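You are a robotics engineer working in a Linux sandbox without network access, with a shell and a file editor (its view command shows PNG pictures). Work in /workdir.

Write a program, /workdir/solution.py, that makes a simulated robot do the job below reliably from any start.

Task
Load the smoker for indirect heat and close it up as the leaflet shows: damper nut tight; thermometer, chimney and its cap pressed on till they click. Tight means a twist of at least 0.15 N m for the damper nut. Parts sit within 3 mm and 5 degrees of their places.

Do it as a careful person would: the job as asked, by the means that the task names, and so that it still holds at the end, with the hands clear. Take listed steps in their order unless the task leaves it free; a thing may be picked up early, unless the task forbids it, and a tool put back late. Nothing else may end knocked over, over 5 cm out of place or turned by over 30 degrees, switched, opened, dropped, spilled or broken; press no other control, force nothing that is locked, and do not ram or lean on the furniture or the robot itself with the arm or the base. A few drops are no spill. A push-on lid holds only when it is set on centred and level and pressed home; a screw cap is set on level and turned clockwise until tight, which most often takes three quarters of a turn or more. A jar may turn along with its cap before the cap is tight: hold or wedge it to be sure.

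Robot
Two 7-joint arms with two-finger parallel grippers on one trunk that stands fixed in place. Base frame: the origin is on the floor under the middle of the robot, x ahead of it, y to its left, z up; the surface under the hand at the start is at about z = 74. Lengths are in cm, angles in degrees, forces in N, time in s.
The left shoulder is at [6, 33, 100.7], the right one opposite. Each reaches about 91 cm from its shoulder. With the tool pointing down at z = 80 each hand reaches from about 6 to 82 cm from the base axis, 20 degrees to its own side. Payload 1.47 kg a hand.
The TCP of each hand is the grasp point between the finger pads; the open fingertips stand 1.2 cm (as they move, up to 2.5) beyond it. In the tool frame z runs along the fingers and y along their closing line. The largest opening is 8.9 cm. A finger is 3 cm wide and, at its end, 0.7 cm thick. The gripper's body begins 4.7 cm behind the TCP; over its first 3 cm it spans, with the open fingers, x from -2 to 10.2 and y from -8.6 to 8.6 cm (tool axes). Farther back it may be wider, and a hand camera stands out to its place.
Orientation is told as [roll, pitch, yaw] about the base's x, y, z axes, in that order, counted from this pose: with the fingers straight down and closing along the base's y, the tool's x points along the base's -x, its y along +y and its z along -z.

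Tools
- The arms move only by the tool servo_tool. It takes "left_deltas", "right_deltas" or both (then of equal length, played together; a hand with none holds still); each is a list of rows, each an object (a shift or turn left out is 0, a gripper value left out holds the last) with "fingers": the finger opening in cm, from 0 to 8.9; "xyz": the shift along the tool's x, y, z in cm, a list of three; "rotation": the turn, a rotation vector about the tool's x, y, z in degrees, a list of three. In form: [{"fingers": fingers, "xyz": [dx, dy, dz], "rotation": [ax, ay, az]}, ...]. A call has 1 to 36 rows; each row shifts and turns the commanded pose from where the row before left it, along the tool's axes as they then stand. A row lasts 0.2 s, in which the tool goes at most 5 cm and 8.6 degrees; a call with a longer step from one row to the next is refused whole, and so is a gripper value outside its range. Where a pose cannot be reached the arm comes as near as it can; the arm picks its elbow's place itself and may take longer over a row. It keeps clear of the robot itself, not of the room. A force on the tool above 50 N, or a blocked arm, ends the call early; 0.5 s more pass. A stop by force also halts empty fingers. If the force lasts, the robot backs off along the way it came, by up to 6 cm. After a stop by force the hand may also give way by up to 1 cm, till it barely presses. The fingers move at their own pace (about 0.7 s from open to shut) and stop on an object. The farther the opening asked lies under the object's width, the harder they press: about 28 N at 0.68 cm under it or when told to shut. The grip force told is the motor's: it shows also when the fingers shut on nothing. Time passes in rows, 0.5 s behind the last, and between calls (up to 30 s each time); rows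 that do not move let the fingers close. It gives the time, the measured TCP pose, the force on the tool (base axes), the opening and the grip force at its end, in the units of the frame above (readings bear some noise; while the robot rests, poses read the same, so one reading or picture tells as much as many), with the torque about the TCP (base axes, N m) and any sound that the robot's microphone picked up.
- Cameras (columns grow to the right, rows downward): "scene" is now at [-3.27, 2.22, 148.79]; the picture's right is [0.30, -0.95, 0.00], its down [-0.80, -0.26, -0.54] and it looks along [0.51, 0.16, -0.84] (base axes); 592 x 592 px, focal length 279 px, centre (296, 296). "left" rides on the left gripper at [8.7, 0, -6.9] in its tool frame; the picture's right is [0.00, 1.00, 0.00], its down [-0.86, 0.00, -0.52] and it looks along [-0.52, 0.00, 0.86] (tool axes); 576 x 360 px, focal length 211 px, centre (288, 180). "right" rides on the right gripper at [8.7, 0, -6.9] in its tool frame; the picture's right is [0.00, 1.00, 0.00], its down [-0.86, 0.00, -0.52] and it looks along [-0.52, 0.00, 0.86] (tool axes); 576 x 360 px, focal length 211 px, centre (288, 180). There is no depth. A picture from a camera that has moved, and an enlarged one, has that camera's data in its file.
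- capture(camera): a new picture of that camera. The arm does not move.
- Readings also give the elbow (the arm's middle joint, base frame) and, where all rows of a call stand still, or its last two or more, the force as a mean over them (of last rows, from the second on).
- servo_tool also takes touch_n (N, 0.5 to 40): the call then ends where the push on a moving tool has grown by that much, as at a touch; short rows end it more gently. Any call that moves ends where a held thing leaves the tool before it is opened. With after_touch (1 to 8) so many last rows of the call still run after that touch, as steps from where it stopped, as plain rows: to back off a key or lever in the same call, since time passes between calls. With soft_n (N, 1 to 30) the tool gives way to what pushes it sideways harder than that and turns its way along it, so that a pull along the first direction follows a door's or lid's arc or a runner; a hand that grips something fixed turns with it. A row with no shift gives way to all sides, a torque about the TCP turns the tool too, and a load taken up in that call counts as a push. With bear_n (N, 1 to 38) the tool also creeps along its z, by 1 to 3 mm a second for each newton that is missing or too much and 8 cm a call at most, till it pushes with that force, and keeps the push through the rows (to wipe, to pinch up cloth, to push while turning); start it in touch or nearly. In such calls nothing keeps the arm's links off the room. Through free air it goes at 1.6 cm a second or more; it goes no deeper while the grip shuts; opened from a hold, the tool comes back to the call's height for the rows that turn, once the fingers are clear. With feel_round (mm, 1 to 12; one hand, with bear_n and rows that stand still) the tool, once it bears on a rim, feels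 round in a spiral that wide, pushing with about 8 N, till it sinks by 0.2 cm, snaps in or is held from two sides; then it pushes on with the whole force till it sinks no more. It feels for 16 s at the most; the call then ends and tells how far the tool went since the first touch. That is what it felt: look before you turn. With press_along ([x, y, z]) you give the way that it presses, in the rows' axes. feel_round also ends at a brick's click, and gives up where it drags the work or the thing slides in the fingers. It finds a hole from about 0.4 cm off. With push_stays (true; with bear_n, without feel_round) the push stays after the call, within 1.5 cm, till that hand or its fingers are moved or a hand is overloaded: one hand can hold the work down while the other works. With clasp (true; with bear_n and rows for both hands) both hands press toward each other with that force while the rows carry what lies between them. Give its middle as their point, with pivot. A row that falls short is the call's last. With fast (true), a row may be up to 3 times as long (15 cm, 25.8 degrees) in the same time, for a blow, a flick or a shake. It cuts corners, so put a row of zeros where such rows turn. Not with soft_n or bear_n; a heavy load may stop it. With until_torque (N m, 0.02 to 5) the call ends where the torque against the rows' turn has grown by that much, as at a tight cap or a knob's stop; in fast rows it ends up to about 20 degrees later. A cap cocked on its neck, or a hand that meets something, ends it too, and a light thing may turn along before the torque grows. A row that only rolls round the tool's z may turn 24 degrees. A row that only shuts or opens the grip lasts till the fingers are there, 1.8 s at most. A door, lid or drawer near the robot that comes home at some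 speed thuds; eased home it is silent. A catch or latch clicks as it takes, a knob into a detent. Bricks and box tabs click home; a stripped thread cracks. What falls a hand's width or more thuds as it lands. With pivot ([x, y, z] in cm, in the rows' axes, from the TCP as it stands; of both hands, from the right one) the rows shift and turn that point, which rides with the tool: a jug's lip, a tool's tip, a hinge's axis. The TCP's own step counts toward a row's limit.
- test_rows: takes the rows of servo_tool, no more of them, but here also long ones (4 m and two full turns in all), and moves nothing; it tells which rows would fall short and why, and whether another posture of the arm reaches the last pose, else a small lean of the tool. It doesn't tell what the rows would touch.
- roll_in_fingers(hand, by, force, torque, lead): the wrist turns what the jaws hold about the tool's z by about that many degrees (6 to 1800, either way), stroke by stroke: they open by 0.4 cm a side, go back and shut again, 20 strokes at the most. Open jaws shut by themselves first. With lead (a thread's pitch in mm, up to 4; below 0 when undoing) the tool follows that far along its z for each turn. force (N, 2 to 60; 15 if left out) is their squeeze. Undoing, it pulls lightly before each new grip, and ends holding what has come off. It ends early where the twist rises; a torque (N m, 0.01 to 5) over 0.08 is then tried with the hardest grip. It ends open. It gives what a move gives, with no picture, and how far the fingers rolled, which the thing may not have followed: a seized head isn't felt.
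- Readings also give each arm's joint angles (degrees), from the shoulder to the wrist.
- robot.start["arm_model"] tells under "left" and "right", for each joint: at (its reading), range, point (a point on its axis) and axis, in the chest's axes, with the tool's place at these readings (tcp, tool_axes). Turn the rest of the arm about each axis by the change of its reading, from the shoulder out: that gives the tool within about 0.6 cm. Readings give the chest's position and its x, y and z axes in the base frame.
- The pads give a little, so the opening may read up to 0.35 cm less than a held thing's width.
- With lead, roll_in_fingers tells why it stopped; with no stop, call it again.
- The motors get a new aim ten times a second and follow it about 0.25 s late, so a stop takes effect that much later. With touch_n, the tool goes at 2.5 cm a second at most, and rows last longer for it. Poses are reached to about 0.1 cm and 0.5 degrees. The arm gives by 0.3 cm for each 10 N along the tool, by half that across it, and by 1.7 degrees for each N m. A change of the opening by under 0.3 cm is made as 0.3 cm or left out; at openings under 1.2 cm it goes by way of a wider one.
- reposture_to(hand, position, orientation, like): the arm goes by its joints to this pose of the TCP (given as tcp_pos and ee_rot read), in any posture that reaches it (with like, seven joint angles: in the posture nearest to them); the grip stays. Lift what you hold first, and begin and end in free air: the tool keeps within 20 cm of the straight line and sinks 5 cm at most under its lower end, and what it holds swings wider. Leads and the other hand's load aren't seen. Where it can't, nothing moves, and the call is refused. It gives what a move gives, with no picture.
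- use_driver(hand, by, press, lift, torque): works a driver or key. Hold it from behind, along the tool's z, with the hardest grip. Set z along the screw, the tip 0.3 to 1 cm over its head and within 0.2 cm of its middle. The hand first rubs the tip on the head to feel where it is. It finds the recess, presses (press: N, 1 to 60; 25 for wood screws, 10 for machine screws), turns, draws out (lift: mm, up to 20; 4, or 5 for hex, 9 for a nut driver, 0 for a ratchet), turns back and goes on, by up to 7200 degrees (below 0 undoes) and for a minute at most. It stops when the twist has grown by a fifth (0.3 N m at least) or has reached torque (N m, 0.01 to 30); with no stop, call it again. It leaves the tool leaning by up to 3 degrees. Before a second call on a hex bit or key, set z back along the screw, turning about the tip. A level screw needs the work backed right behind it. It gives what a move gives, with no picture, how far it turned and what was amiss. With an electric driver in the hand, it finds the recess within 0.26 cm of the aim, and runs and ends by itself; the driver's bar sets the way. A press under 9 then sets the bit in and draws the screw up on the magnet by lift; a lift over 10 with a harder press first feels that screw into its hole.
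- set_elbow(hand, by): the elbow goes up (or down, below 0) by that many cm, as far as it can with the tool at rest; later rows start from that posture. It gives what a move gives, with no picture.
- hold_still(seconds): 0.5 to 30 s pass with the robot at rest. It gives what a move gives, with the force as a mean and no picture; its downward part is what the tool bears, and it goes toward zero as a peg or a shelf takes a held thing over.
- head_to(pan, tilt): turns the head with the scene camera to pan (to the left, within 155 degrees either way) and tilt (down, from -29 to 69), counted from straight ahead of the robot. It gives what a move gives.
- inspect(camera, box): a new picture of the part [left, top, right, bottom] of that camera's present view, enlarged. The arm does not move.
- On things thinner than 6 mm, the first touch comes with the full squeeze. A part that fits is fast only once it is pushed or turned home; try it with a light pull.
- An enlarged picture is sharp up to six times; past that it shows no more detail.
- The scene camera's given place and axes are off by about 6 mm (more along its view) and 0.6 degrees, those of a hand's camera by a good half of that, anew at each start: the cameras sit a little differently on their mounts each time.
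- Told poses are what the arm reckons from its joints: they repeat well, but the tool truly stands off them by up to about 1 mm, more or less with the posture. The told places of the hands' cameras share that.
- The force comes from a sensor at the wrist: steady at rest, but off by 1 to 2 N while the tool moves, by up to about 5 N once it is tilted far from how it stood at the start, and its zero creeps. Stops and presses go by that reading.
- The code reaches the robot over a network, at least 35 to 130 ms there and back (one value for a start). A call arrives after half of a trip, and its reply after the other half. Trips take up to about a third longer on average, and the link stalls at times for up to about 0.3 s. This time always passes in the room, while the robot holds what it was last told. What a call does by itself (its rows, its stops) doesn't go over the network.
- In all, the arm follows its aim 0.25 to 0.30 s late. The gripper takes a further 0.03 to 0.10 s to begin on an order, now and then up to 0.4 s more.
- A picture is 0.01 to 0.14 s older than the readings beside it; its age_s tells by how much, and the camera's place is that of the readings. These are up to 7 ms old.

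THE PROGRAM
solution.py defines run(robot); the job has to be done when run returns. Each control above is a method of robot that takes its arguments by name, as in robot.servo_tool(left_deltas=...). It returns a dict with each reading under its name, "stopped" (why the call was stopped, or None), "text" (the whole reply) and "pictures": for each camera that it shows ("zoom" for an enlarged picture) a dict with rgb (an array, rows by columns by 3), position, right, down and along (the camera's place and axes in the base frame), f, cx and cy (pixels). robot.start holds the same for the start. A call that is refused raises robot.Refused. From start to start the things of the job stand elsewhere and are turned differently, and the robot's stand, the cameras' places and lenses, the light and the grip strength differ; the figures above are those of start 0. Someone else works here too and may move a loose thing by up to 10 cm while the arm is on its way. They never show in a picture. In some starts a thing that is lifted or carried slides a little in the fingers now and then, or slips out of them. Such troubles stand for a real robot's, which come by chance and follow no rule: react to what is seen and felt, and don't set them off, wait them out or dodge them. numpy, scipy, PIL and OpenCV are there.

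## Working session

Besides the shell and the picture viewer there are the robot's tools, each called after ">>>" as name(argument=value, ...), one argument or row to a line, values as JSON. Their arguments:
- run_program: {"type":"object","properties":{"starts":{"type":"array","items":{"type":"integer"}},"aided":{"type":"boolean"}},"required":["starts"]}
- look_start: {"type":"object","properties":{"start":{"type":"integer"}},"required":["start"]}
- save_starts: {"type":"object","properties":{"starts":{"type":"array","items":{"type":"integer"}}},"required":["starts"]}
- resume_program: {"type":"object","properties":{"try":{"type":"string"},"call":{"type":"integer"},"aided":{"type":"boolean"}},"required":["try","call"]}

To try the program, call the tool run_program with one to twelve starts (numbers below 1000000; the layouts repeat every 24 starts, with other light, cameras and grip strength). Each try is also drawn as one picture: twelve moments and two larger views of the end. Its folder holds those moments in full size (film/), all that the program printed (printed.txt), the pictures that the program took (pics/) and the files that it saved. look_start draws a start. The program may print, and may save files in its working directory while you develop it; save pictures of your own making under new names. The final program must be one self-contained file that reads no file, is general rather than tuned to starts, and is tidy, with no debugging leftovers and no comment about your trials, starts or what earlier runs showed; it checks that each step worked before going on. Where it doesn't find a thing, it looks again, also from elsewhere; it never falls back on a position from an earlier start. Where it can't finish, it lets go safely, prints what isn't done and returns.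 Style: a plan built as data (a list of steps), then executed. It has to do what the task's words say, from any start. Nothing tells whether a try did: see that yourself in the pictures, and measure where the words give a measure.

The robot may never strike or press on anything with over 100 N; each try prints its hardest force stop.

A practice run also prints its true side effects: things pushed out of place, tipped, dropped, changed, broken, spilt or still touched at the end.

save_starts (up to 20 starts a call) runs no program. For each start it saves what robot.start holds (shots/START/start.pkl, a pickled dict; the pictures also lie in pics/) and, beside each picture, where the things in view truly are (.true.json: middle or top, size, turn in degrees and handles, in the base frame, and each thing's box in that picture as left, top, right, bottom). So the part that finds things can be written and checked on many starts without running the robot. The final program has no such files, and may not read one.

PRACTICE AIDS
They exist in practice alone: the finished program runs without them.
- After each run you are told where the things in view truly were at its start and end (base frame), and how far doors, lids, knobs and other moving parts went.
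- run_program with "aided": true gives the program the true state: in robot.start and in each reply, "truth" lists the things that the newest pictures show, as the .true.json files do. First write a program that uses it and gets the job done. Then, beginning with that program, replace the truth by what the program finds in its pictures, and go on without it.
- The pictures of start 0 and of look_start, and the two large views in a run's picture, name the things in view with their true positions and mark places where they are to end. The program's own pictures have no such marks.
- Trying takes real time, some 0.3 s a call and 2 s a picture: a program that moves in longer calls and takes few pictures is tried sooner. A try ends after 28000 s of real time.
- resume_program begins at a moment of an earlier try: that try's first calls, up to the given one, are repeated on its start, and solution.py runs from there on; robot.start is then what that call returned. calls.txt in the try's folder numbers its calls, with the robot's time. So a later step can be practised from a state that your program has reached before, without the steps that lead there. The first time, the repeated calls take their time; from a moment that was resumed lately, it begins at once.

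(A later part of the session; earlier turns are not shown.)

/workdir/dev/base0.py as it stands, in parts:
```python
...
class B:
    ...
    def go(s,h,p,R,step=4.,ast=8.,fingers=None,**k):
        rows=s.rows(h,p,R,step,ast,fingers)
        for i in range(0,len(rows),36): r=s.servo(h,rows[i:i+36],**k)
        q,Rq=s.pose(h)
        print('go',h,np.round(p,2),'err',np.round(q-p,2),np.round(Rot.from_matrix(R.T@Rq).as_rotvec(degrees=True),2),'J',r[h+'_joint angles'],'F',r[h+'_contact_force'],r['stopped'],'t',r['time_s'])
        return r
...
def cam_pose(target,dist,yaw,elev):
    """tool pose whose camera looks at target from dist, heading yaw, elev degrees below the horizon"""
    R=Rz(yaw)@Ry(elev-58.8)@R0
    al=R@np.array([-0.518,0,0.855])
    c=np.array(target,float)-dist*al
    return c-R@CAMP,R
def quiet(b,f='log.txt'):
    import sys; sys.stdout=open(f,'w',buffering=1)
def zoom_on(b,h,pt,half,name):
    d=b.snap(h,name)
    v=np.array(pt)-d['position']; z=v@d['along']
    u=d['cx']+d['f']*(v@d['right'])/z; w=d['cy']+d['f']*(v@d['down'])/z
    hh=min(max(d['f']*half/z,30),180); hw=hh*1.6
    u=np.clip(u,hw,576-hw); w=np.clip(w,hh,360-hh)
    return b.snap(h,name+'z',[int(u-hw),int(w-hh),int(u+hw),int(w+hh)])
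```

>>> run_program(
  starts=[0,1,2,3,4,5,6,7,8,9,10,11],
  aided=true,
)

```text
start 0: the program ran to its end; ended at 25 s after 26 calls; force stops 0; side effects: none; picture: runs/007_start0/film.png
truly, at the start (base frame, cm): smoker firebox middle [50.5, 10.6, 80.1], turned -90.0 degrees; charcoal basket middle [30.1, 60.4, 77.0], turned -84.0 degrees; charcoal briquette middle [36.4, 35.7, 75.4], turned -76.0 degrees; charcoal briquette middle [29.2, 33.8, 75.4], turned 15.0 degrees; charcoal briquette middle [26.5, 27.4, 75.4], turned 84.0 degrees; charcoal briquette middle [68.2, 41.5, 75.4], turned -95.0 degrees; charcoal briquette middle [36.8, 28.1, 75.4], turned -90.0 degrees; charcoal briquette middle [36.6, 18.4, 75.4], turned -114.0 degrees; hickory stick middle [29.8, 8.1, 75.2], turned 1.0 degrees; hickory stick middle [36.8, 8.7, 75.2], turned 4.0 degrees; heat baffle middle [36.2, -7.3, 77.2], turned 4.0 degrees; drip pan middle [32.9, -25.1, 76.1], turned -1.0 degrees; cooking grate middle [49.3, -21.7, 75.9], turned -89.0 degrees; peppered brisket piece middle [29.0, -7.7, 76.0], turned 11.0 degrees; smoker lid middle [52.2, 44.9, 79.2], turned -93.0 degrees; vent damper middle [75.8, -7.5, 74.4], turned -65.0 degrees
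truly, at the end (base frame, cm): smoker firebox middle [50.5, 10.6, 80.1], turned -90.0 degrees; charcoal briquette middle [68.2, 41.5, 75.4], turned -95.0 degrees; drip pan middle [32.9, -25.1, 76.1], turned -1.0 degrees; cooking grate middle [49.3, -21.7, 75.9], turned -89.0 degrees; smoker lid middle [52.2, 44.9, 79.2], turned -93.0 degrees; vent damper middle [75.8, -7.5, 74.4], turned -65.0 degrees; grease cup middle [64.7, 14.3, 76.2], turned 72.0 degrees; damper nut middle [75.8, 8.6, 74.8], turned -53.0 degrees; lid thermometer middle [67.3, -22.8, 75.5], turned -116.0 degrees; chimney pipe middle [75.7, 44.2, 75.9], turned 53.0 degrees; chimney cap middle [65.3, -10.8, 76.6], turned 73.0 degrees; leaflet middle [83.9, 10.6, 106.0], turned -92.0 degrees; black lead middle [50.0, -47.5, 74.3]

start 1: the program ran to its end; ended at 24 s after 26 calls; force stops 0; side effects: none; picture: runs/007_start1/film.png
truly, at the start (base frame, cm): smoker firebox middle [55.7, 14.7, 80.1], turned -91.0 degrees; charcoal basket middle [36.4, 57.9, 77.0], turned 17.0 degrees; charcoal briquette middle [37.3, 41.4, 75.4], turned -106.0 degrees; charcoal briquette middle [61.6, 43.0, 75.4], turned 35.0 degrees; charcoal briquette middle [33.4, 26.3, 75.4], turned 100.0 degrees; charcoal briquette middle [53.0, 43.9, 75.4], turned 36.0 degrees; charcoal briquette middle [33.2, 33.5, 75.4], turned -176.0 degrees; charcoal briquette middle [40.5, 25.8, 75.4], turned -82.0 degrees; hickory stick middle [34.8, 14.4, 75.2], turned -16.0 degrees; hickory stick middle [41.4, 16.3, 75.2], turned 7.0 degrees; heat baffle middle [42.3, 0.2, 77.2], turned 0.0 degrees; drip pan middle [36.5, -21.4, 76.1], turned 3.0 degrees; cooking grate middle [55.7, -16.6, 75.9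], turned -90.0 degrees; peppered brisket piece middle [35.1, -1.0, 76.0], turned 1.0 degrees; smoker lid middle [60.1, 62.1, 79.2], turned -3.0 degrees; vent damper middle [70.9, 2.9, 74.4], turned -75.0 degrees
truly, at the end (base frame, cm): smoker firebox middle [55.7, 14.7, 80.1], turned -91.0 degrees; charcoal briquette middle [61.6, 43.0, 75.4], turned 35.0 degrees; charcoal briquette middle [53.0, 43.9, 75.4], turned 36.0 degrees; drip pan middle [36.5, -21.4, 76.1], turned 3.0 degrees; cooking grate middle [55.7, -16.6, 75.9], turned -90.0 degrees; smoker lid middle [60.1, 62.1, 79.2], turned -3.0 degrees; vent damper middle [70.9, 2.9, 74.4], turned -75.0 degrees; grease cup middle [80.6, 14.4, 76.2], turned -132.0 degrees; damper nut middle [69.8, 19.1, 74.8], turned 46.0 degrees; lid thermometer middle [75.4, -14.5, 75.5], turned 48.0 degrees; chimney pipe middle [47.8, 36.0, 75.9], turned 125.0 degrees; chimney cap middle [80.6, -25.4, 75.8], turned -66.0 degrees; leaflet middle [89.3, 16.1, 106.0], turned -92.0 degrees; black lead middle [55.0, -42.5, 74.3]

start 2: the program ran to its end; ended at 26 s after 26 calls; force stops 0; side effects: none; picture: runs/007_start2/film.png
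truly, at the start (base frame, cm): smoker firebox middle [57.1, 16.5, 80.1], turned -93.0 degrees; charcoal basket middle [33.5, 60.9, 77.0], turned 6.0 degrees; charcoal briquette middle [34.2, 41.5, 75.4], turned -85.0 degrees; charcoal briquette middle [41.3, 33.2, 75.4], turned -97.0 degrees; charcoal briquette middle [35.0, 25.0, 75.4], turned -12.0 degrees; charcoal briquette middle [41.6, 47.7, 75.4], turned -95.0 degrees; charcoal briquette middle [41.3, 40.7, 75.4], turned -136.0 degrees; charcoal briquette middle [41.4, 19.6, 75.4], turned -93.0 degrees; hickory stick middle [32.5, 16.3, 75.2], turned -9.0 degrees; hickory stick middle [43.5, 8.8, 75.2], turned 6.0 degrees; heat baffle middle [37.7, -7.2, 77.2], turned 83.0 degrees; drip pan middle [37.4, -20.0, 76.1], turned 1.0 degrees; cooking grate middle [56.1, -15.9, 75.9], turned -91.0 degrees; peppered brisket piece middle [36.1, 3.7, 76.0], turned -8.0 degrees; smoker lid middle [57.9, 49.8, 79.2], turned -91.0 degrees; vent damper middle [76.3, 7.7, 74.4], turned -162.0 degrees
truly, at the end (base frame, cm): smoker firebox middle [57.1, 16.5, 80.1], turned -93.0 degrees; drip pan middle [37.4, -20.0, 76.1], turned 1.0 degrees; cooking grate middle [56.1, -15.9, 75.9], turned -91.0 degrees; smoker lid middle [57.9, 49.8, 79.2], turned -91.0 degrees; vent damper middle [76.3, 7.7, 74.4], turned -162.0 degrees; grease cup middle [72.3, 38.8, 76.2], turned 120.0 degrees; damper nut middle [75.1, 19.9, 74.8], turned 22.0 degrees; lid thermometer middle [73.7, -13.7, 75.5], turned 123.0 degrees; chimney pipe middle [88.0, 48.2, 75.9], turned -116.0 degrees; chimney cap middle [81.2, -27.2, 75.8], turned 130.0 degrees; leaflet middle [89.2, 17.0, 106.0], turned -90.0 degrees

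start 3: the program ran to its end; ended at 23 s after 26 calls; force stops 0; side effects: none; picture: runs/007_start3/film.png
truly, at the start (base frame, cm): smoker firebox middle [50.5, 0.6, 80.1], turned -90.0 degrees; charcoal basket middle [31.8, 40.7, 77.0], turned -8.0 degrees; charcoal briquette middle [27.2, 25.4, 75.4], turned 6.0 degrees; charcoal briquette middle [36.0, 10.3, 75.4], turned -92.0 degrees; charcoal briquette middle [29.6, 8.9, 75.4], turned -93.0 degrees; charcoal briquette middle [30.2, 17.6, 75.4], turned 67.0 degrees; charcoal briquette middle [36.7, 17.6, 75.4], turned -89.0 degrees; charcoal briquette middle [71.1, 9.8, 75.4], turned 146.0 degrees; hickory stick middle [28.6, 0.2, 75.2], turned -170.0 degrees; hickory stick middle [35.6, 1.5, 75.2], turned -172.0 degrees; heat baffle middle [36.6, -15.5, 77.2], turned 0.0 degrees; drip pan middle [31.8, -34.2, 76.1], turned 6.0 degrees; cooking grate middle [50.3, -31.8, 75.9], turned -90.0 degrees; peppered brisket piece middle [29.6, -17.9, 76.0], turned -11.0 degrees; smoker lid middle [50.7, 33.6, 79.2], turned -89.0 degrees; vent damper middle [64.7, -22.3, 75.2], turned -90.0 degrees
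truly, at the end (base frame, cm): smoker firebox middle [50.5, 0.6, 80.1], turned -90.0 degrees; charcoal briquette middle [71.1, 9.8, 75.4], turned 146.0 degrees; drip pan middle [31.8, -34.2, 76.1], turned 6.0 degrees; cooking grate middle [50.3, -31.8, 75.9], turned -90.0 degrees; smoker lid middle [50.7, 33.6, 79.2], turned -89.0 degrees; vent damper middle [64.7, -22.3, 75.2], turned -90.0 degrees; grease cup middle [77.9, 39.5, 76.2], turned 168.0 degrees; damper nut middle [71.8, -28.9, 74.8], turned -135.0 degrees; lid thermometer middle [68.9, -21.2, 75.2], turned 87.0 degrees; chimney pipe middle [66.5, 2.8, 75.9], turned -78.0 degrees; chimney cap middle [80.0, -26.6, 75.8], turned 42.0 degrees; leaflet middle [84.3, 0.7, 106.0], turned -91.0 degrees; black lead middle [50.0, -57.5, 74.3]

start 4: the program ran to its end; ended at 22 s after 26 calls; force stops 0; side effects: none; picture: runs/007_start4/film.png
truly, at the start (base frame, cm): smoker firebox middle [58.3, 12.3, 80.1], turned -1.0 degrees; charcoal basket middle [28.1, 45.2, 77.0], turned 14.0 degrees; charcoal briquette middle [24.3, 31.9, 75.4], turned -74.0 degrees; charcoal briquette middle [25.2, 22.7, 75.4], turned -107.0 degrees; charcoal briquette middle [41.2, -8.9, 75.4], turned 94.0 degrees; charcoal briquette middle [32.9, 31.6, 75.4], turned -99.0 degrees; charcoal briquette middle [26.0, 13.0, 75.4], turned -63.0 degrees; charcoal briquette middle [59.6, 28.1, 75.4], turned -3.0 degrees; hickory stick middle [24.8, 3.1, 75.2], turned -9.0 degrees; hickory stick middle [37.1, 9.3, 75.2], turned -19.0 degrees; heat baffle middle [31.8, -10.7, 77.2], turned 0.0 degrees; drip pan middle [28.1, -32.3, 76.1], turned 0.0 degrees; cooking grate middle [45.3, -26.8, 75.9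], turned -90.0 degrees; peppered brisket piece middle [24.9, -14.1, 76.0], turned 11.0 degrees; smoker lid middle [46.0, 38.8, 79.2], turned -90.0 degrees; vent damper middle [51.4, -7.3, 74.4], turned 130.0 degrees
truly, at the end (base frame, cm): smoker firebox middle [58.3, 12.3, 80.1], turned -1.0 degrees; charcoal briquette middle [59.6, 28.1, 75.4], turned -3.0 degrees; drip pan middle [28.1, -32.3, 76.1], turned 0.0 degrees; cooking grate middle [45.3, -26.8, 75.9], turned -90.0 degrees; smoker lid middle [46.0, 38.8, 79.2], turned -90.0 degrees; grease cup middle [70.7, 47.9, 76.2], turned 4.0 degrees; damper nut middle [57.7, -40.2, 75.0], turned 144.0 degrees; lid thermometer middle [66.5, -38.2, 75.5], turned 34.0 degrees; chimney pipe middle [60.3, 40.4, 75.9], turned 70.0 degrees; chimney cap middle [78.6, -20.5, 75.8], turned 34.0 degrees; leaflet middle [79.9, 6.2, 106.0], turned -90.0 degrees; black lead middle [45.0, -52.5, 74.3]; black plug middle [54.5, -49.9, 74.7], turned -90.0 degrees

start 5: the program ran to its end; ended at 23 s after 26 calls; force stops 0; side effects: none; picture: runs/007_start5/film.png
truly, at the start (base frame, cm): smoker firebox middle [50.5, 10.6, 80.1], turned -90.0 degrees; charcoal basket middle [30.8, 50.4, 77.0], turned 2.0 degrees; charcoal briquette middle [28.0, 36.3, 75.4], turned -81.0 degrees; charcoal briquette middle [29.8, 28.8, 75.4], turned 138.0 degrees; charcoal briquette middle [29.6, 19.4, 75.4], turned -98.0 degrees; charcoal briquette middle [34.7, 36.0, 75.4], turned -169.0 degrees; charcoal briquette middle [37.2, 29.3, 75.4], turned -90.0 degrees; charcoal briquette middle [65.5, 2.8, 75.4], turned 13.0 degrees; hickory stick middle [29.5, 10.7, 75.2], turned 14.0 degrees; hickory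 stick middle [35.5, 17.5, 75.2], turned -10.0 degrees; heat baffle middle [37.4, -4.9, 77.2], turned 1.0 degrees; drip pan middle [31.7, -25.7, 76.1], turned 1.0 degrees; cooking grate middle [49.5, -22.0, 75.9], turned -92.0 degrees; peppered brisket piece middle [29.5, -8.6, 76.0], turned 13.0 degrees; smoker lid middle [51.6, 45.9, 79.2], turned -91.0 degrees; vent damper middle [73.4, 15.6, 74.4], turned 111.0 degrees
truly, at the end (base frame, cm): smoker firebox middle [50.5, 10.6, 80.1], turned -90.0 degrees; charcoal briquette middle [65.5, 2.8, 75.4], turned 13.0 degrees; drip pan middle [31.7, -25.7, 76.1], turned 1.0 degrees; cooking grate middle [49.5, -22.0, 75.9], turned -92.0 degrees; smoker lid middle [51.6, 45.9, 79.2], turned -91.0 degrees; vent damper middle [73.4, 15.6, 74.4], turned 111.0 degrees; grease cup middle [68.6, 38.7, 76.2], turned -6.0 degrees; damper nut middle [70.8, -33.8, 74.8], turned -73.0 degrees; lid thermometer middle [67.1, -6.1, 75.5], turned -142.0 degrees; chimney pipe middle [65.0, 20.7, 75.9], turned -153.0 degrees; chimney cap middle [74.1, -19.3, 75.8], turned 131.0 degrees; leaflet middle [85.1, 11.5, 106.0], turned -90.0 degrees; black lead middle [50.0, -47.5, 74.3]; white lead middle [50.0, -59.7, 74.3]

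start 6: the program ran to its end; ended at 25 s after 26 calls; force stops 0; side effects: none; picture: runs/007_start6/film.png
truly, at the start (base frame, cm): smoker firebox middle [45.2, 15.8, 80.1], turned -89.0 degrees; charcoal briquette middle [21.9, 43.2, 75.4], turned -126.0 degrees; charcoal briquette middle [30.7, 34.9, 75.4], turned 100.0 degrees; charcoal briquette middle [22.9, 27.4, 75.4], turned -95.0 degrees; charcoal briquette middle [23.0, 34.4, 75.4], turned -78.0 degrees; charcoal briquette middle [59.7, 18.7, 75.4], turned 153.0 degrees; charcoal briquette middle [70.0, 40.8, 75.4], turned 49.0 degrees; hickory stick middle [23.3, 17.8, 75.2], turned -5.0 degrees; hickory stick middle [32.1, 24.8, 75.2], turned -176.0 degrees; heat baffle middle [32.3, 0.2, 77.2], turned 0.0 degrees; drip pan middle [27.3, -21.6, 76.1], turned 0.0 degrees; cooking grate middle [45.3, -16.8, 75.9], turned -90.0 degrees; peppered brisket piece middle [24.3, -1.1, 76.0], turned -2.0 degrees; smoker lid middle [46.1, 50.3, 79.2], turned -95.0 degrees; vent damper middle [68.4, 12.7, 74.4], turned 101.0 degrees; grease cup middle [62.5, 28.7, 76.2], turned 149.0 degrees
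truly, at the end (base frame, cm): smoker firebox middle [45.2, 15.8, 80.1], turned -89.0 degrees; charcoal briquette middle [59.7, 18.7, 75.4], turned 153.0 degrees; charcoal briquette middle [70.0, 40.8, 75.4], turned 49.0 degrees; drip pan middle [27.3, -21.6, 76.1], turned 0.0 degrees; cooking grate middle [45.3, -16.8, 75.9], turned -90.0 degrees; smoker lid middle [46.1, 50.3, 79.2], turned -95.0 degrees; vent damper middle [68.4, 12.7, 74.4], turned 101.0 degrees; grease cup middle [62.5, 28.7, 76.2], turned 149.0 degrees; damper nut middle [71.8, -9.5, 74.8], turned 134.0 degrees; lid thermometer middle [58.1, -8.8, 76.3], turned 155.0 degrees; chimney pipe middle [59.3, 8.6, 75.9], turned -18.0 degrees; chimney cap middle [74.6, -21.6, 75.8], turned 33.0 degrees; leaflet middle [79.1, 17.0, 106.0], turned -90.0 degrees; black lead middle [45.0, -42.5, 74.3]; white lead middle [45.0, -54.7, 74.3]; black plug middle [54.5, -45.0, 74.7], turned -90.0 degrees

start 7: the program ran to its end; ended at 23 s after 26 calls; force stops 0; side effects: none; picture: runs/007_start7/film.png
truly, at the start (base frame, cm): smoker firebox middle [63.3, 11.8, 80.1], turned 15.0 degrees; charcoal basket middle [33.1, 48.6, 77.0], turned -8.0 degrees; charcoal briquette middle [29.8, 36.3, 75.4], turned -87.0 degrees; charcoal briquette middle [28.5, 29.9, 75.4], turned 175.0 degrees; charcoal briquette middle [28.2, 20.6, 75.4], turned -79.0 degrees; charcoal briquette middle [38.2, 35.1, 75.4], turned -85.0 degrees; charcoal briquette middle [36.5, 29.0, 75.4], turned -89.0 degrees; charcoal briquette middle [36.6, 22.1, 75.4], turned 107.0 degrees; hickory stick middle [30.0, 11.9, 75.2], turned -17.0 degrees; hickory stick middle [40.3, 12.2, 75.2], turned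 -172.0 degrees; heat baffle middle [35.9, -5.8, 77.2], turned 3.0 degrees; drip pan middle [31.7, -24.2, 76.1], turned -3.0 degrees; cooking grate middle [50.3, -21.8, 75.9], turned -90.0 degrees; peppered brisket piece middle [28.8, -6.3, 76.0], turned 4.0 degrees; smoker lid middle [52.2, 42.8, 79.2], turned -90.0 degrees; vent damper middle [83.3, -17.4, 74.4], turned -77.0 degrees
truly, at the end (base frame, cm): smoker firebox middle [63.3, 11.8, 80.1], turned 15.0 degrees; drip pan middle [31.7, -24.2, 76.1], turned -3.0 degrees; cooking grate middle [50.3, -21.8, 75.9], turned -90.0 degrees; smoker lid middle [52.2, 42.8, 79.2], turned -90.0 degrees; vent damper middle [83.3, -17.4, 74.4], turned -77.0 degrees; grease cup middle [67.6, 30.4, 76.2], turned -171.0 degrees; damper nut middle [61.2, -25.0, 75.2], turned -83.0 degrees; lid thermometer middle [66.5, -9.6, 76.3], turned 16.0 degrees; chimney pipe middle [75.5, 37.1, 75.9], turned -34.0 degrees; leaflet middle [84.6, 13.4, 106.0], turned -89.0 degrees; black lead middle [50.0, -47.5, 74.3]

start 8: the program ran to its end; ended at 25 s after 26 calls; force stops 0; side effects: none; picture: runs/007_start8/film.png
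truly, at the start (base frame, cm): smoker firebox middle [50.5, 15.6, 80.1], turned -90.0 degrees; charcoal basket middle [30.9, 55.9, 77.0], turned 1.0 degrees; charcoal briquette middle [28.5, 41.5, 75.4], turned 177.0 degrees; charcoal briquette middle [36.1, 34.4, 75.4], turned 21.0 degrees; charcoal briquette middle [28.2, 32.5, 75.4], turned -99.0 degrees; charcoal briquette middle [34.8, 41.8, 75.4], turned -97.0 degrees; charcoal briquette middle [35.3, 27.3, 75.4], turned -97.0 degrees; hickory stick middle [27.8, 13.0, 75.2], turned 5.0 degrees; hickory stick middle [34.5, 18.1, 75.2], turned -12.0 degrees; heat baffle middle [36.5, 0.9, 77.2], turned -4.0 degrees; drip pan middle [32.6, -21.4, 76.1], turned -11.0 degrees; cooking grate middle [51.1, -16.6, 75.9], turned -89.0 degrees; peppered brisket piece middle [29.7, -2.0, 76.0], turned 3.0 degrees; smoker lid middle [51.0, 48.8, 79.2], turned -90.0 degrees; vent damper middle [74.6, 11.0, 74.4], turned 166.0 degrees; grease cup middle [66.6, 39.1, 76.2], turned 157.0 degrees
truly, at the end (base frame, cm): smoker firebox middle [50.5, 15.6, 80.1], turned -90.0 degrees; charcoal briquette middle [64.1, 25.0, 75.4], turned 176.0 degrees; drip pan middle [32.6, -21.4, 76.1], turned -11.0 degrees; cooking grate middle [51.1, -16.6, 75.9], turned -89.0 degrees; smoker lid middle [51.0, 48.8, 79.2], turned -90.0 degrees; vent damper middle [74.6, 11.0, 74.4], turned 166.0 degrees; grease cup middle [66.6, 39.1, 76.2], turned 157.0 degrees; damper nut middle [80.2, -7.0, 74.8], turned 1.0 degrees; lid thermometer middle [66.0, -15.5, 76.3], turned 34.0 degrees; chimney pipe middle [69.1, 55.3, 75.9], turned 24.0 degrees; chimney cap middle [79.3, -22.4, 75.8], turned -145.0 degrees; leaflet middle [84.1,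 17.0, 106.0], turned -90.0 degrees; black lead middle [50.0, -42.5, 74.3]; white lead middle [50.0, -54.7, 74.3]

start 9: the program ran to its end; ended at 25 s after 26 calls; force stops 0; side effects: none; picture: runs/007_start9/film.png
truly, at the start (base frame, cm): smoker firebox middle [55.5, 10.6, 80.1], turned -90.0 degrees; charcoal basket middle [36.8, 45.8, 77.0], turned -94.0 degrees; charcoal briquette middle [35.8, 35.7, 75.4], turned -87.0 degrees; charcoal briquette middle [35.4, 29.1, 75.4], turned -94.0 degrees; charcoal briquette middle [35.2, 22.0, 75.4], turned -65.0 degrees; charcoal briquette middle [42.1, 35.6, 75.4], turned -92.0 degrees; charcoal briquette middle [42.0, 29.0, 75.4], turned 175.0 degrees; charcoal briquette middle [41.9, 20.0, 75.4], turned -93.0 degrees; hickory stick middle [35.3, 11.5, 75.2], turned -8.0 degrees; hickory stick middle [41.6, 11.6, 75.2], turned -2.0 degrees; heat baffle middle [39.0, -3.1, 77.2], turned 7.0 degrees; drip pan middle [37.5, -27.0, 76.1], turned 6.0 degrees; cooking grate middle [55.1, -21.3, 75.9], turned -85.0 degrees; peppered brisket piece middle [30.5, -4.5, 76.0], turned -162.0 degrees; smoker lid middle [56.8, 44.2, 79.2], turned -95.0 degrees; vent damper middle [79.6, -4.9, 74.4], turned -112.0 degrees
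truly, at the end (base frame, cm): smoker firebox middle [55.5, 10.6, 80.1], turned -90.0 degrees; drip pan middle [37.5, -27.0, 76.1], turned 6.0 degrees; cooking grate middle [55.1, -21.3, 75.9], turned -85.0 degrees; smoker lid middle [56.8, 44.2, 79.2], turned -95.0 degrees; vent damper middle [79.6, -4.9, 74.4], turned -112.0 degrees; grease cup middle [84.0, 38.0, 76.2], turned 26.0 degrees; damper nut middle [72.2, 9.8, 74.8], turned -34.0 degrees; lid thermometer middle [72.6, -8.7, 75.2], turned -102.0 degrees; chimney pipe middle [72.9, 51.5, 75.9], turned 74.0 degrees; chimney cap middle [79.7, -29.4, 75.8], turned 154.0 degrees; leaflet middle [88.9, 11.1, 106.0], turned -91.0 degrees

start 10: the program ran to its end; ended at 24 s after 26 calls; force stops 0; side effects: none; picture: runs/007_start10/film.png
truly, at the start (base frame, cm): smoker firebox middle [50.5, 10.6, 80.1], turned -90.0 degrees; charcoal basket middle [34.7, 49.9, 77.0], turned 164.0 degrees; charcoal briquette middle [27.5, 36.9, 75.4], turned 91.0 degrees; charcoal briquette middle [29.0, 28.0, 75.4], turned -155.0 degrees; charcoal briquette middle [29.0, 20.0, 75.4], turned -117.0 degrees; charcoal briquette middle [35.8, 35.6, 75.4], turned -95.0 degrees; charcoal briquette middle [36.7, 28.8, 75.4], turned -85.0 degrees; charcoal briquette middle [36.5, 21.0, 75.4], turned -105.0 degrees; hickory stick middle [28.5, 10.4, 75.2], turned 9.0 degrees; hickory stick middle [34.1, 10.9, 75.2], turned 4.0 degrees; heat baffle middle [37.3, -4.8, 77.2], turned 0.0 degrees; drip pan middle [32.0, -26.8, 76.1], turned 8.0 degrees; cooking grate middle [50.3, -21.8, 75.9], turned -90.0 degrees; peppered brisket piece middle [29.5, -7.2, 76.0], turned 155.0 degrees; smoker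 lid middle [54.1, 43.4, 79.2], turned -84.0 degrees; grease cup middle [79.0, 37.8, 76.2], turned 18.0 degrees
truly, at the end (base frame, cm): smoker firebox middle [50.5, 10.6, 80.1], turned -90.0 degrees; drip pan middle [32.0, -26.8, 76.1], turned 8.0 degrees; cooking grate middle [50.3, -21.8, 75.9], turned -90.0 degrees; smoker lid middle [54.1, 43.4, 79.2], turned -84.0 degrees; vent damper middle [68.6, 7.1, 74.4], turned 131.0 degrees; grease cup middle [79.0, 37.8, 76.2], turned 18.0 degrees; damper nut middle [69.5, -2.2, 74.8], turned -160.0 degrees; lid thermometer middle [74.1, -31.4, 75.5], turned 36.0 degrees; chimney pipe middle [72.6, 26.7, 75.9], turned -102.0 degrees; chimney cap middle [73.5, -11.8, 75.8], turned -75.0 degrees; leaflet middle [83.7, 12.8, 106.0], turned -88.0 degrees; black lead middle [50.0, -47.5, 74.3]

start 11: the program ran to its end; ended at 22 s after 26 calls; force stops 0; side effects: none; picture: runs/007_start11/film.png
truly, at the start (base frame, cm): smoker firebox middle [50.5, 0.6, 80.1], turned -90.0 degrees; charcoal basket middle [33.7, 41.0, 77.0], turned 173.0 degrees; charcoal briquette middle [31.8, 27.5, 75.4], turned -86.0 degrees; charcoal briquette middle [28.7, 21.0, 75.4], turned -93.0 degrees; charcoal briquette middle [30.3, 10.1, 75.4], turned -72.0 degrees; charcoal briquette middle [67.2, 29.2, 75.4], turned -1.0 degrees; charcoal briquette middle [36.2, 17.9, 75.4], turned -111.0 degrees; charcoal briquette middle [37.1, 11.5, 75.4], turned -90.0 degrees; hickory stick middle [33.1, 0.2, 75.2], turned -21.0 degrees; heat baffle middle [36.9, -14.1, 77.2], turned 0.0 degrees; drip pan middle [32.5, -35.0, 76.1], turned 1.0 degrees; cooking grate middle [50.7, -32.0, 75.9], turned -89.0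 degrees; peppered brisket piece middle [29.6, -18.0, 76.0], turned 165.0 degrees; smoker lid middle [52.0, 35.1, 79.2], turned -89.0 degrees; vent damper middle [67.9, -6.4, 74.4], turned -115.0 degrees; grease cup middle [74.3, 16.6, 76.2], turned 75.0 degrees
truly, at the end (base frame, cm): smoker firebox middle [50.5, 0.6, 80.1], turned -90.0 degrees; charcoal briquette middle [67.2, 29.2, 75.4], turned -1.0 degrees; hickory stick middle [66.0, 6.4, 75.2], turned -151.0 degrees; drip pan middle [32.5, -35.0, 76.1], turned 1.0 degrees; cooking grate middle [50.7, -32.0, 75.9], turned -89.0 degrees; smoker lid middle [52.0, 35.1, 79.2], turned -89.0 degrees; vent damper middle [67.9, -6.4, 74.4], turned -115.0 degrees; grease cup middle [74.3, 16.6, 76.2], turned 75.0 degrees; damper nut middle [75.0, 2.6, 74.8], turned 111.0 degrees; lid thermometer middle [75.8, -32.5, 75.5], turned -2.0 degrees; chimney pipe middle [85.1, 31.8, 75.9], turned -37.0 degrees; chimney cap middle [70.5, -39.4, 76.2], turned 99.0 degrees; leaflet middle [84.2, 2.0, 106.0], turned -90.0 degrees; black lead middle [50.0, -57.5, 74.3]
```

```bash
cd /workdir; python3 - <<'E'
import json,pickle,glob,numpy as np
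from PIL import Image, ImageDraw
names=['grease cup','damper nut','lid thermometer','chimney pipe','chimney cap','vent damper']
S=140
W=Image.new('RGB',(S*12,S*6))
for s in range(12):
    d=f'runs/007_start{s}/'
    T=json.load(open(d+'truth.json'))
    P=[pickle.load(open(f,'rb')) for f in glob.glob(d+'[RL]?_??.pkl')]
    line=[]
    for k,n in enumerate(names):
        for t in T:
            if t['name']==n:
                line.append(f"{n.split()[-1]} t{t['tilt']} {t['foot_top_z']}"+(f" {t['size']}" if s in(1,3) else ''))
                best=None
                for p in P:
                    v=np.array(t['centre'])-p['position']; z=v@p['along']
                    u=p['cx']+p['f']*(v@p['right'])/z; w=p['cy']+p['f']*(v@p['down'])/z
                    m=min(u,576-u,w,360-w)
                    if best is None or m>best[0]: best=(m,p,u,w,z)
                m,p,u,w,z=best; h=p['f']*4.5/z
                im=Image.fromarray((255*(p['rgb']/255.)**.75).astype(np.uint8)).crop((int(u-h),int(w-h),int(u+h),int(w+h))).resize((S,S),Image.LANCZOS)
                ImageDraw.Draw(im).text((2,2),str(s),fill=(255,255,0))
                W.paste(im,(s*S,k*S)); break
    print(s,'; '.join(line))
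    for t in T:
        if t['name'] in('leaflet','fittings board') and s in(0,3): print(t)
W.save('/tmp/m.png')
E
```

```text
0 damper t0 [74.0, 74.8]
1 damper t0 [74.0, 74.8] [5.2, 5.2, 0.8]
2 damper t0 [74.0, 74.8]
3 damper t0 [74.8, 75.6] [5.2, 5.2, 0.8]
4 damper t0 [74.0, 74.8]
5 damper t0 [74.0, 74.8]
6 cup t0 [74.0, 78.5]; nut t0 [74.0, 75.6]; thermometer t0 [74.8, 77.9]; damper t0 [74.0, 74.8]
7 damper t0 [74.0, 74.8]
8 cup t0 [74.0, 78.5]; damper t0 [74.0, 74.8]
9 damper t0 [74.0, 74.8]
10 cup t0 [74.0, 78.5]; damper t0 [74.0, 74.8]
11 cup t0 [74.0, 78.5]; damper t0 [74.0, 74.8]
```

View /tmp/m.png

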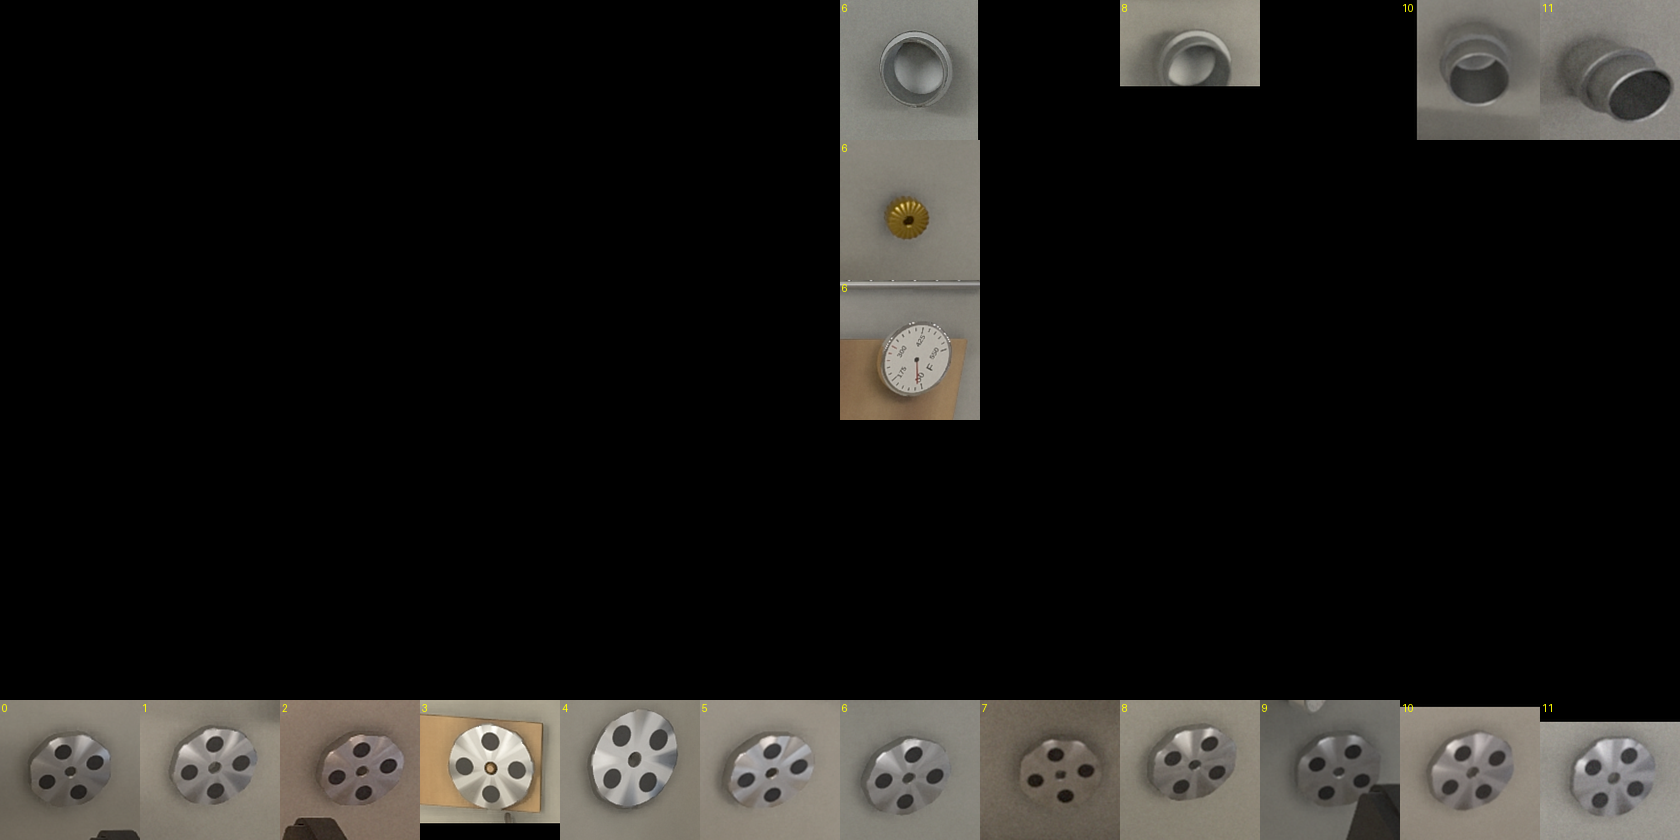

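```bash
cd /workdir; ls runs/007_start3 | tr '\n' ' '; cat > dev/smalltruth.py <<'E'
# cup, nut, thermometer, pipe, cap : x,y,z,yaw
S={0:[(64.7,14.3,76.2,72),(75.8,8.6,74.8,-53),(67.3,-22.8,75.5,-116),(75.7,44.2,75.9,53),(65.3,-10.8,76.6,73)],
1:[(80.6,14.4,76.2,-132),(69.8,19.1,74.8,46),(75.4,-14.5,75.5,48),(47.8,36.0,75.9,125),(80.6,-25.4,75.8,-66)],
2:[(72.3,38.8,76.2,120),(75.1,19.9,74.8,22),(73.7,-13.7,75.5,123),(88.0,48.2,75.9,-116),(81.2,-27.2,75.8,130)],
3:[(77.9,39.5,76.2,168),(71.8,-28.9,74.8,-135),(68.9,-21.2,75.2,87),(66.5,2.8,75.9,-78),(80.0,-26.6,75.8,42)],
4:[(70.7,47.9,76.2,4),(57.7,-40.2,75.0,144),(66.5,-38.2,75.5,34),(60.3,40.4,75.9,70),(78.6,-20.5,75.8,34)],
5:[(68.6,38.7,76.2,-6),(70.8,-33.8,74.8,-73),(67.1,-6.1,75.5,-142),(65.0,20.7,75.9,-153),(74.1,-19.3,75.8,131)],
6:[(62.5,28.7,76.2,149),(71.8,-9.5,74.8,134),(58.1,-8.8,76.3,155),(59.3,8.6,75.9,-18),(74.6,-21.6,75.8,33)],
7:[(67.6,30.4,76.2,-171),(61.2,-25.0,75.2,-83),(66.5,-9.6,76.3,16),(75.5,37.1,75.9,-34),(73.5,-7.5,75.8,0)],
8:[(66.6,39.1,76.2,157),(80.2,-7.0,74.8,1),(66.0,-15.5,76.3,34),(69.1,55.3,75.9,24),(79.3,-22.4,75.8,-145)],
9:[(84.0,38.0,76.2,26),(72.2,9.8,74.8,-34),(72.6,-8.7,75.2,-102),(72.9,51.5,75.9,74),(79.7,-29.4,75.8,154)],
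10:[(79.0,37.8,76.2,18),(69.5,-2.2,74.8,-160),(74.1,-31.4,75.5,36),(72.6,26.7,75.9,-102),(73.5,-11.8,75.8,-75)],
11:[(74.3,16.6,76.2,75),(75.0,2.6,74.8,111),(75.8,-32.5,75.5,-2),(85.1,31.8,75.9,-37),(70.5,-39.4,76.2,99)]}
E
python3 - <<'E'
import json,pickle,glob,numpy as np,sys
sys.path.insert(0,'dev')
from smalltruth import S as TR
from PIL import Image, ImageDraw
S=150
W=Image.new('RGB',(S*12,S*5))
for s in range(12):
    d=f'runs/007_start{s}/'
    P=[pickle.load(open(f,'rb')) for f in glob.glob(d+'[RL]?_??.pkl')]
    for k,t in enumerate(TR[s]):
        best=None
        for p in P:
            v=np.array(t[:3])-p['position']; z=v@p['along']
            u=p['cx']+p['f']*(v@p['right'])/z; w=p['cy']+p['f']*(v@p['down'])/z
            m=min(u,576-u,w,360-w)
            if best is None or m>best[0]: best=(m,p,u,w,z)
        m,p,u,w,z=best; h=p['f']*4.5/z
        im=Image.fromarray((255*(p['rgb']/255.)**.75).astype(np.uint8)).crop((int(u-h),int(w-h),int(u+h),int(w+h))).resize((S,S),Image.LANCZOS)
        ImageDraw.Draw(im).text((2,2),str(s),fill=(255,255,0))
        W.paste(im,(s*S,k*S))
W.save('/tmp/m.png')
E
```

```text
L1.pkl L1.png L1_00.pkl L1_00.png L1_01.pkl L1_01.png L1_10.pkl L1_10.png L1_11.pkl L1_11.png R1.pkl R1.png R1_00.pkl R1_00.png R1_01.pkl R1_01.png R1_10.pkl R1_10.png R1_11.pkl R1_11.png R2.pkl R2.png R2_00.pkl R2_00.png R2_01.pkl R2_01.png R2_10.pkl R2_10.png R2_11.pkl R2_11.png calls.txt film film.png log.txt pics printed.txt sc.pkl sc.png sc0.pkl sc0.png sc1.pkl sc1.png solution.py truth.json 
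```

View /tmp/m.png

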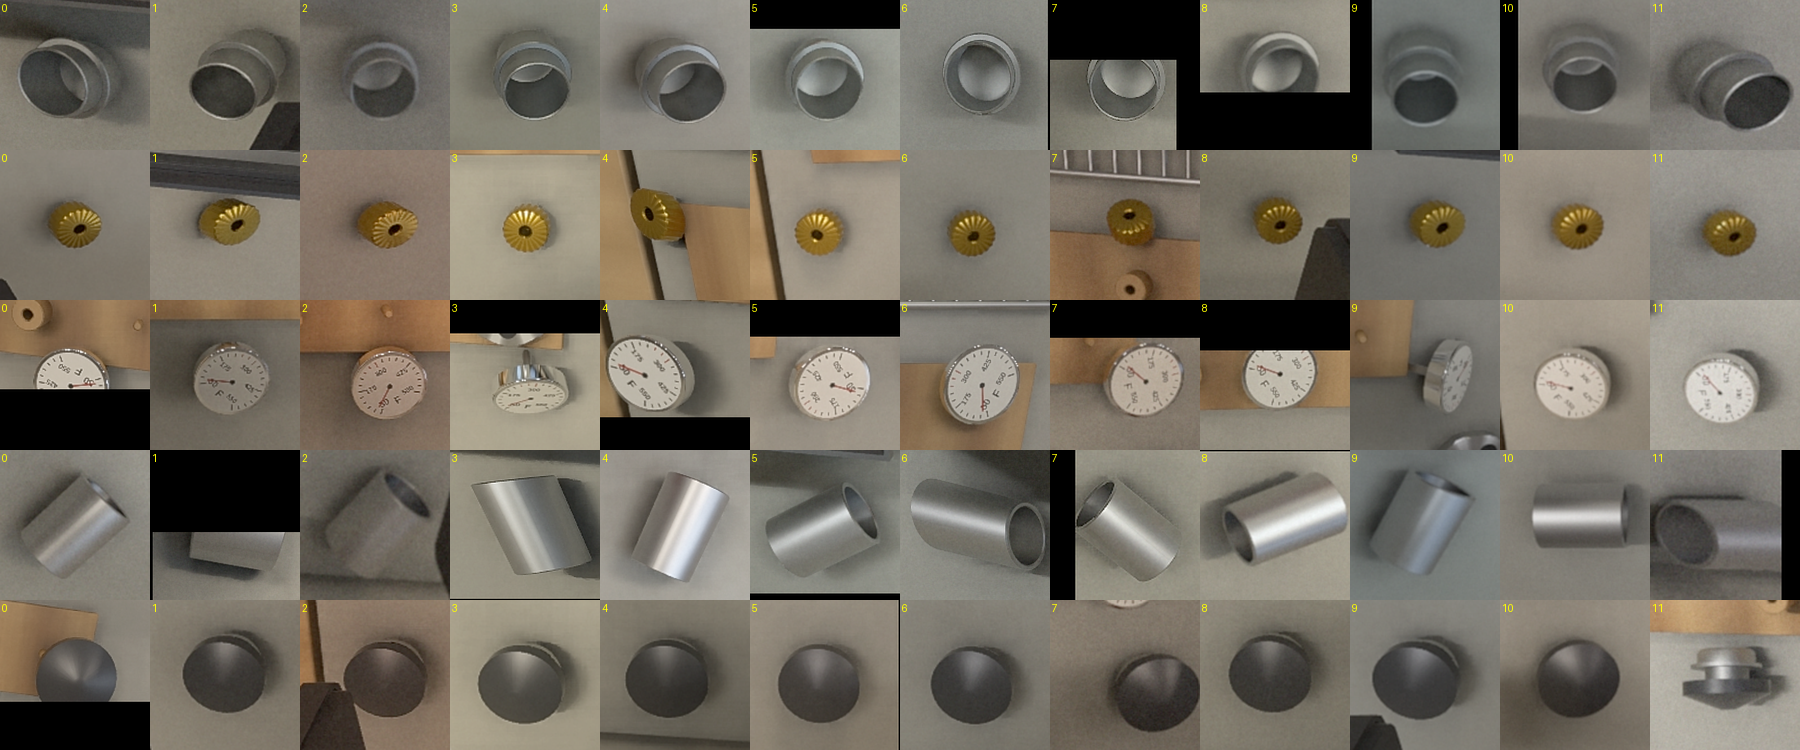

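```bash
cd /workdir
cat > dev/geo.py <<'E'
import numpy as np, cv2, pickle
from scipy.spatial import ConvexHull
from scipy.spatial.transform import Rotation as Rot
from PIL import Image, ImageDraw
R0=np.diag([-1.,1,-1])
def rpy(r,p,y): return Rot.from_euler('xyz',[r,p,y],degrees=True).as_matrix()@R0
def pose(xyz=(0,0,0),yaw=0,R=None):
    T=np.eye(4); T[:3,3]=xyz; T[:3,:3]=Rot.from_euler('z',yaw,degrees=True).as_matrix() if R is None else R; return T
def twist(v):
    return pose(v[:3],R=Rot.from_rotvec(v[3:6],degrees=True).as_matrix())
def ap(T,P): return np.asarray(P)@T[:3,:3].T+T[:3,3]
inv=np.linalg.inv
class V:
    def __init__(s,f,delta=None):
        d=pickle.load(open(f,'rb')) if isinstance(f,str) else f
        s.d=d; s.rgb=d['rgb']; s.f=d['f']; s.c=np.array([d['cx'],d['cy']])-.5
        R=Rot.from_matrix(np.array([d['right'],d['down'],d['along']]).T).as_matrix()
        s.told=pose(d['position'],R=R); s.T=s.told if delta is None else s.told@twist(delta); s.name=f if isinstance(f,str) else ''
        s.hand=None
        for h,(t,e,w) in d.get('tcp',{}).items():
            if np.linalg.norm(np.array(t)-d['position'])<12: s.hand=h; s.tool=pose(t,R=rpy(*e)); s.width=w
        s.img=s.rgb.astype(np.float32)
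    def proj(s,P,T=None):
        Q=ap(inv(s.T if T is None else T),P); return s.f*Q[...,:2]/Q[...,2:]+s.c
    def ray(s,uv):
        uv=np.asarray(uv,float); d=np.concatenate([(uv-s.c)/s.f,np.ones(uv.shape[:-1]+(1,))],-1); return d@s.T[:3,:3].T
    def onz(s,uv,z):
        d=s.ray(uv); return s.T[:3,3]+d*((z-s.T[2,3])/d[...,2:])
    def ortho(s,T,xr,yr,ppc):
        """picture on the z=0 plane of frame T: x to the right, y up"""
        x=np.arange(xr[0],xr[1],1/ppc); y=np.arange(yr[1],yr[0],-1/ppc)
        P=np.stack([*np.meshgrid(x,y),np.zeros((len(y),len(x)))],-1)
        uv=s.proj(ap(T,P)).astype(np.float32)
        return cv2.remap(s.rgb,uv[...,0],uv[...,1],cv2.INTER_CUBIC)
def ruled(im,xr,yr,ppc,gamma=.7,step=1):
    im=Image.fromarray((255*(im/255.)**gamma).astype(np.uint8)).convert('RGBA'); o=Image.new('RGBA',im.size); D=ImageDraw.Draw(o)
    for x in np.arange(np.ceil(xr[0]/step)*step,xr[1],step):
        u=(x-xr[0])*ppc; D.line([(u,0),(u,im.height)],fill=(0,255,255,50)); D.text((u+1,0),f'{x:g}',fill=(255,255,0,255))
    for y in np.arange(np.ceil(yr[0]/step)*step,yr[1],step):
        v=(yr[1]-y)*ppc; D.line([(0,v),(im.width,v)],fill=(0,255,255,50)); D.text((0,v),f'{y:g}',fill=(255,255,0,255))
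    return Image.alpha_composite(im,o).convert('RGB')
def sheet(ims,cols,out='/tmp/m.png'):
    ims=[Image.fromarray(i) if isinstance(i,np.ndarray) else i for i in ims]
    rows=[ims[i:i+cols] for i in range(0,len(ims),cols)]
    W=Image.new('RGB',(max(sum(i.width+2 for i in r) for r in rows),sum(max(i.height for i in r)+2 for r in rows))); y=0
    for r in rows:
        x=0
        for i in r: W.paste(i,(x,y)); x+=i.width+2
        y+=max(i.height for i in r)+2
    W.save(out)
E
cat dev/base0.py - > solution.py <<'E'
def run(robot):
    b=B(robot); quiet(b)
    def v(h,name,t,d,yaw,el,half,more=()):
        p,R=cam_pose(t,d,yaw,el); b.go(h,p,R); b.last=robot.hold_still(seconds=0.5); zoom_on(b,h,t,half,name)
        for n,tt,hh in more: zoom_on(b,h,tt,hh,n)
    b.go('right',[35,-40,110],rpy(0,0,0))
    c=np.array([50.5,12.95,84])
    corners=lambda n:[(f'{n}c{i}',c+[sx*8,sy*12.5,1],4) for i,(sx,sy) in enumerate([(1,1),(1,-1),(-1,1),(-1,-1)])]+[(n+'g0',c+[7.5,0,-2],4),(n+'g1',c+[-7.5,0,-2],4)]
    L=np.array([52.2,44.9,80])
    for k,(yaw,el) in enumerate([(0,60),(45,75),(90,60),(135,60),(180,60),(225,60),(270,55),(320,60)]):
        v('left',f'Lb{k}',c,30,yaw,el,14,corners(f'Lb{k}') if k%2==0 else ())
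    for k,(yaw,el) in enumerate([(315,50),(270,60),(180,55),(90,50),(45,40),(0,75)]):
        v('left',f'Ll{k}',L,30,yaw,el,13,[(f'Ll{k}s',L+[0.4,7.5,1],3),(f'Ll{k}t',L+[-4.3,-6.3,1],3),(f'Ll{k}c',L+[3.5,-8.7,1],3)])
    for k,(yaw,el) in enumerate([(20,45),(110,50),(180,60)]):
        v('left',f'Lq{k}',[29.2,33.8,75],26,yaw,el,3.5,[(f'Lk{k}',[30.1,60.4,76],8)])
    b.go('left',[35,40,110],rpy(0,0,20))
    v('left','Lp0',[75.7,44.2,76],26,0,50,3.5)
    v('left','Lp1',[75.7,44.2,76],26,40,55,3.5)
    b.go('left',[45,30,108],rpy(0,0,20))
    v('left','Lu0',[64.7,14.3,76],26,0,80,3.5,[('Ln0',[75.8,8.6,75],2)])
    v('left','Lu1',[64.7,14.3,76],26,-50,55,3.5,[('Ln1',[75.8,8.6,75],2)])
    b.go('left',[35,45,110],rpy(0,0,0))
    for k,(yaw,el) in enumerate([(20,60),(-45,75),(-90,60),(-135,60),(-180,60),(-270,55)]):
        v('right',f'Rb{k}',c-[0,3,0],30,yaw,el,14)
    for k,(yaw,el) in enumerate([(-270,50),(-180,55),(-90,45),(0,50)]):
        v('right',f'Rg{k}',[44,-18,75],32,yaw,el,5,[(f'Rgg{k}',[49.3,-21.7,75],12),(f'Rgh{k}',[49.3,-21.7,76],4),(f'Rp{k}',[32.9,-25.1,76],8),(f'Rf{k}',[36.2,-7.3,77],8),(f'Rm{k}',[29,-7.7,76],6),(f'Rs{k}',[29.8,8.1,75],5)])
    v('right','Ru0',[64.7,14.3,76],30,60,45,3.5,[('Rn0',[75.8,8.6,75],2),('Rr0',[50.5,-3.4,80],3.5),('Rd0',[75.8,-7.5,75],3)])
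E
```

```text
(no output)
```

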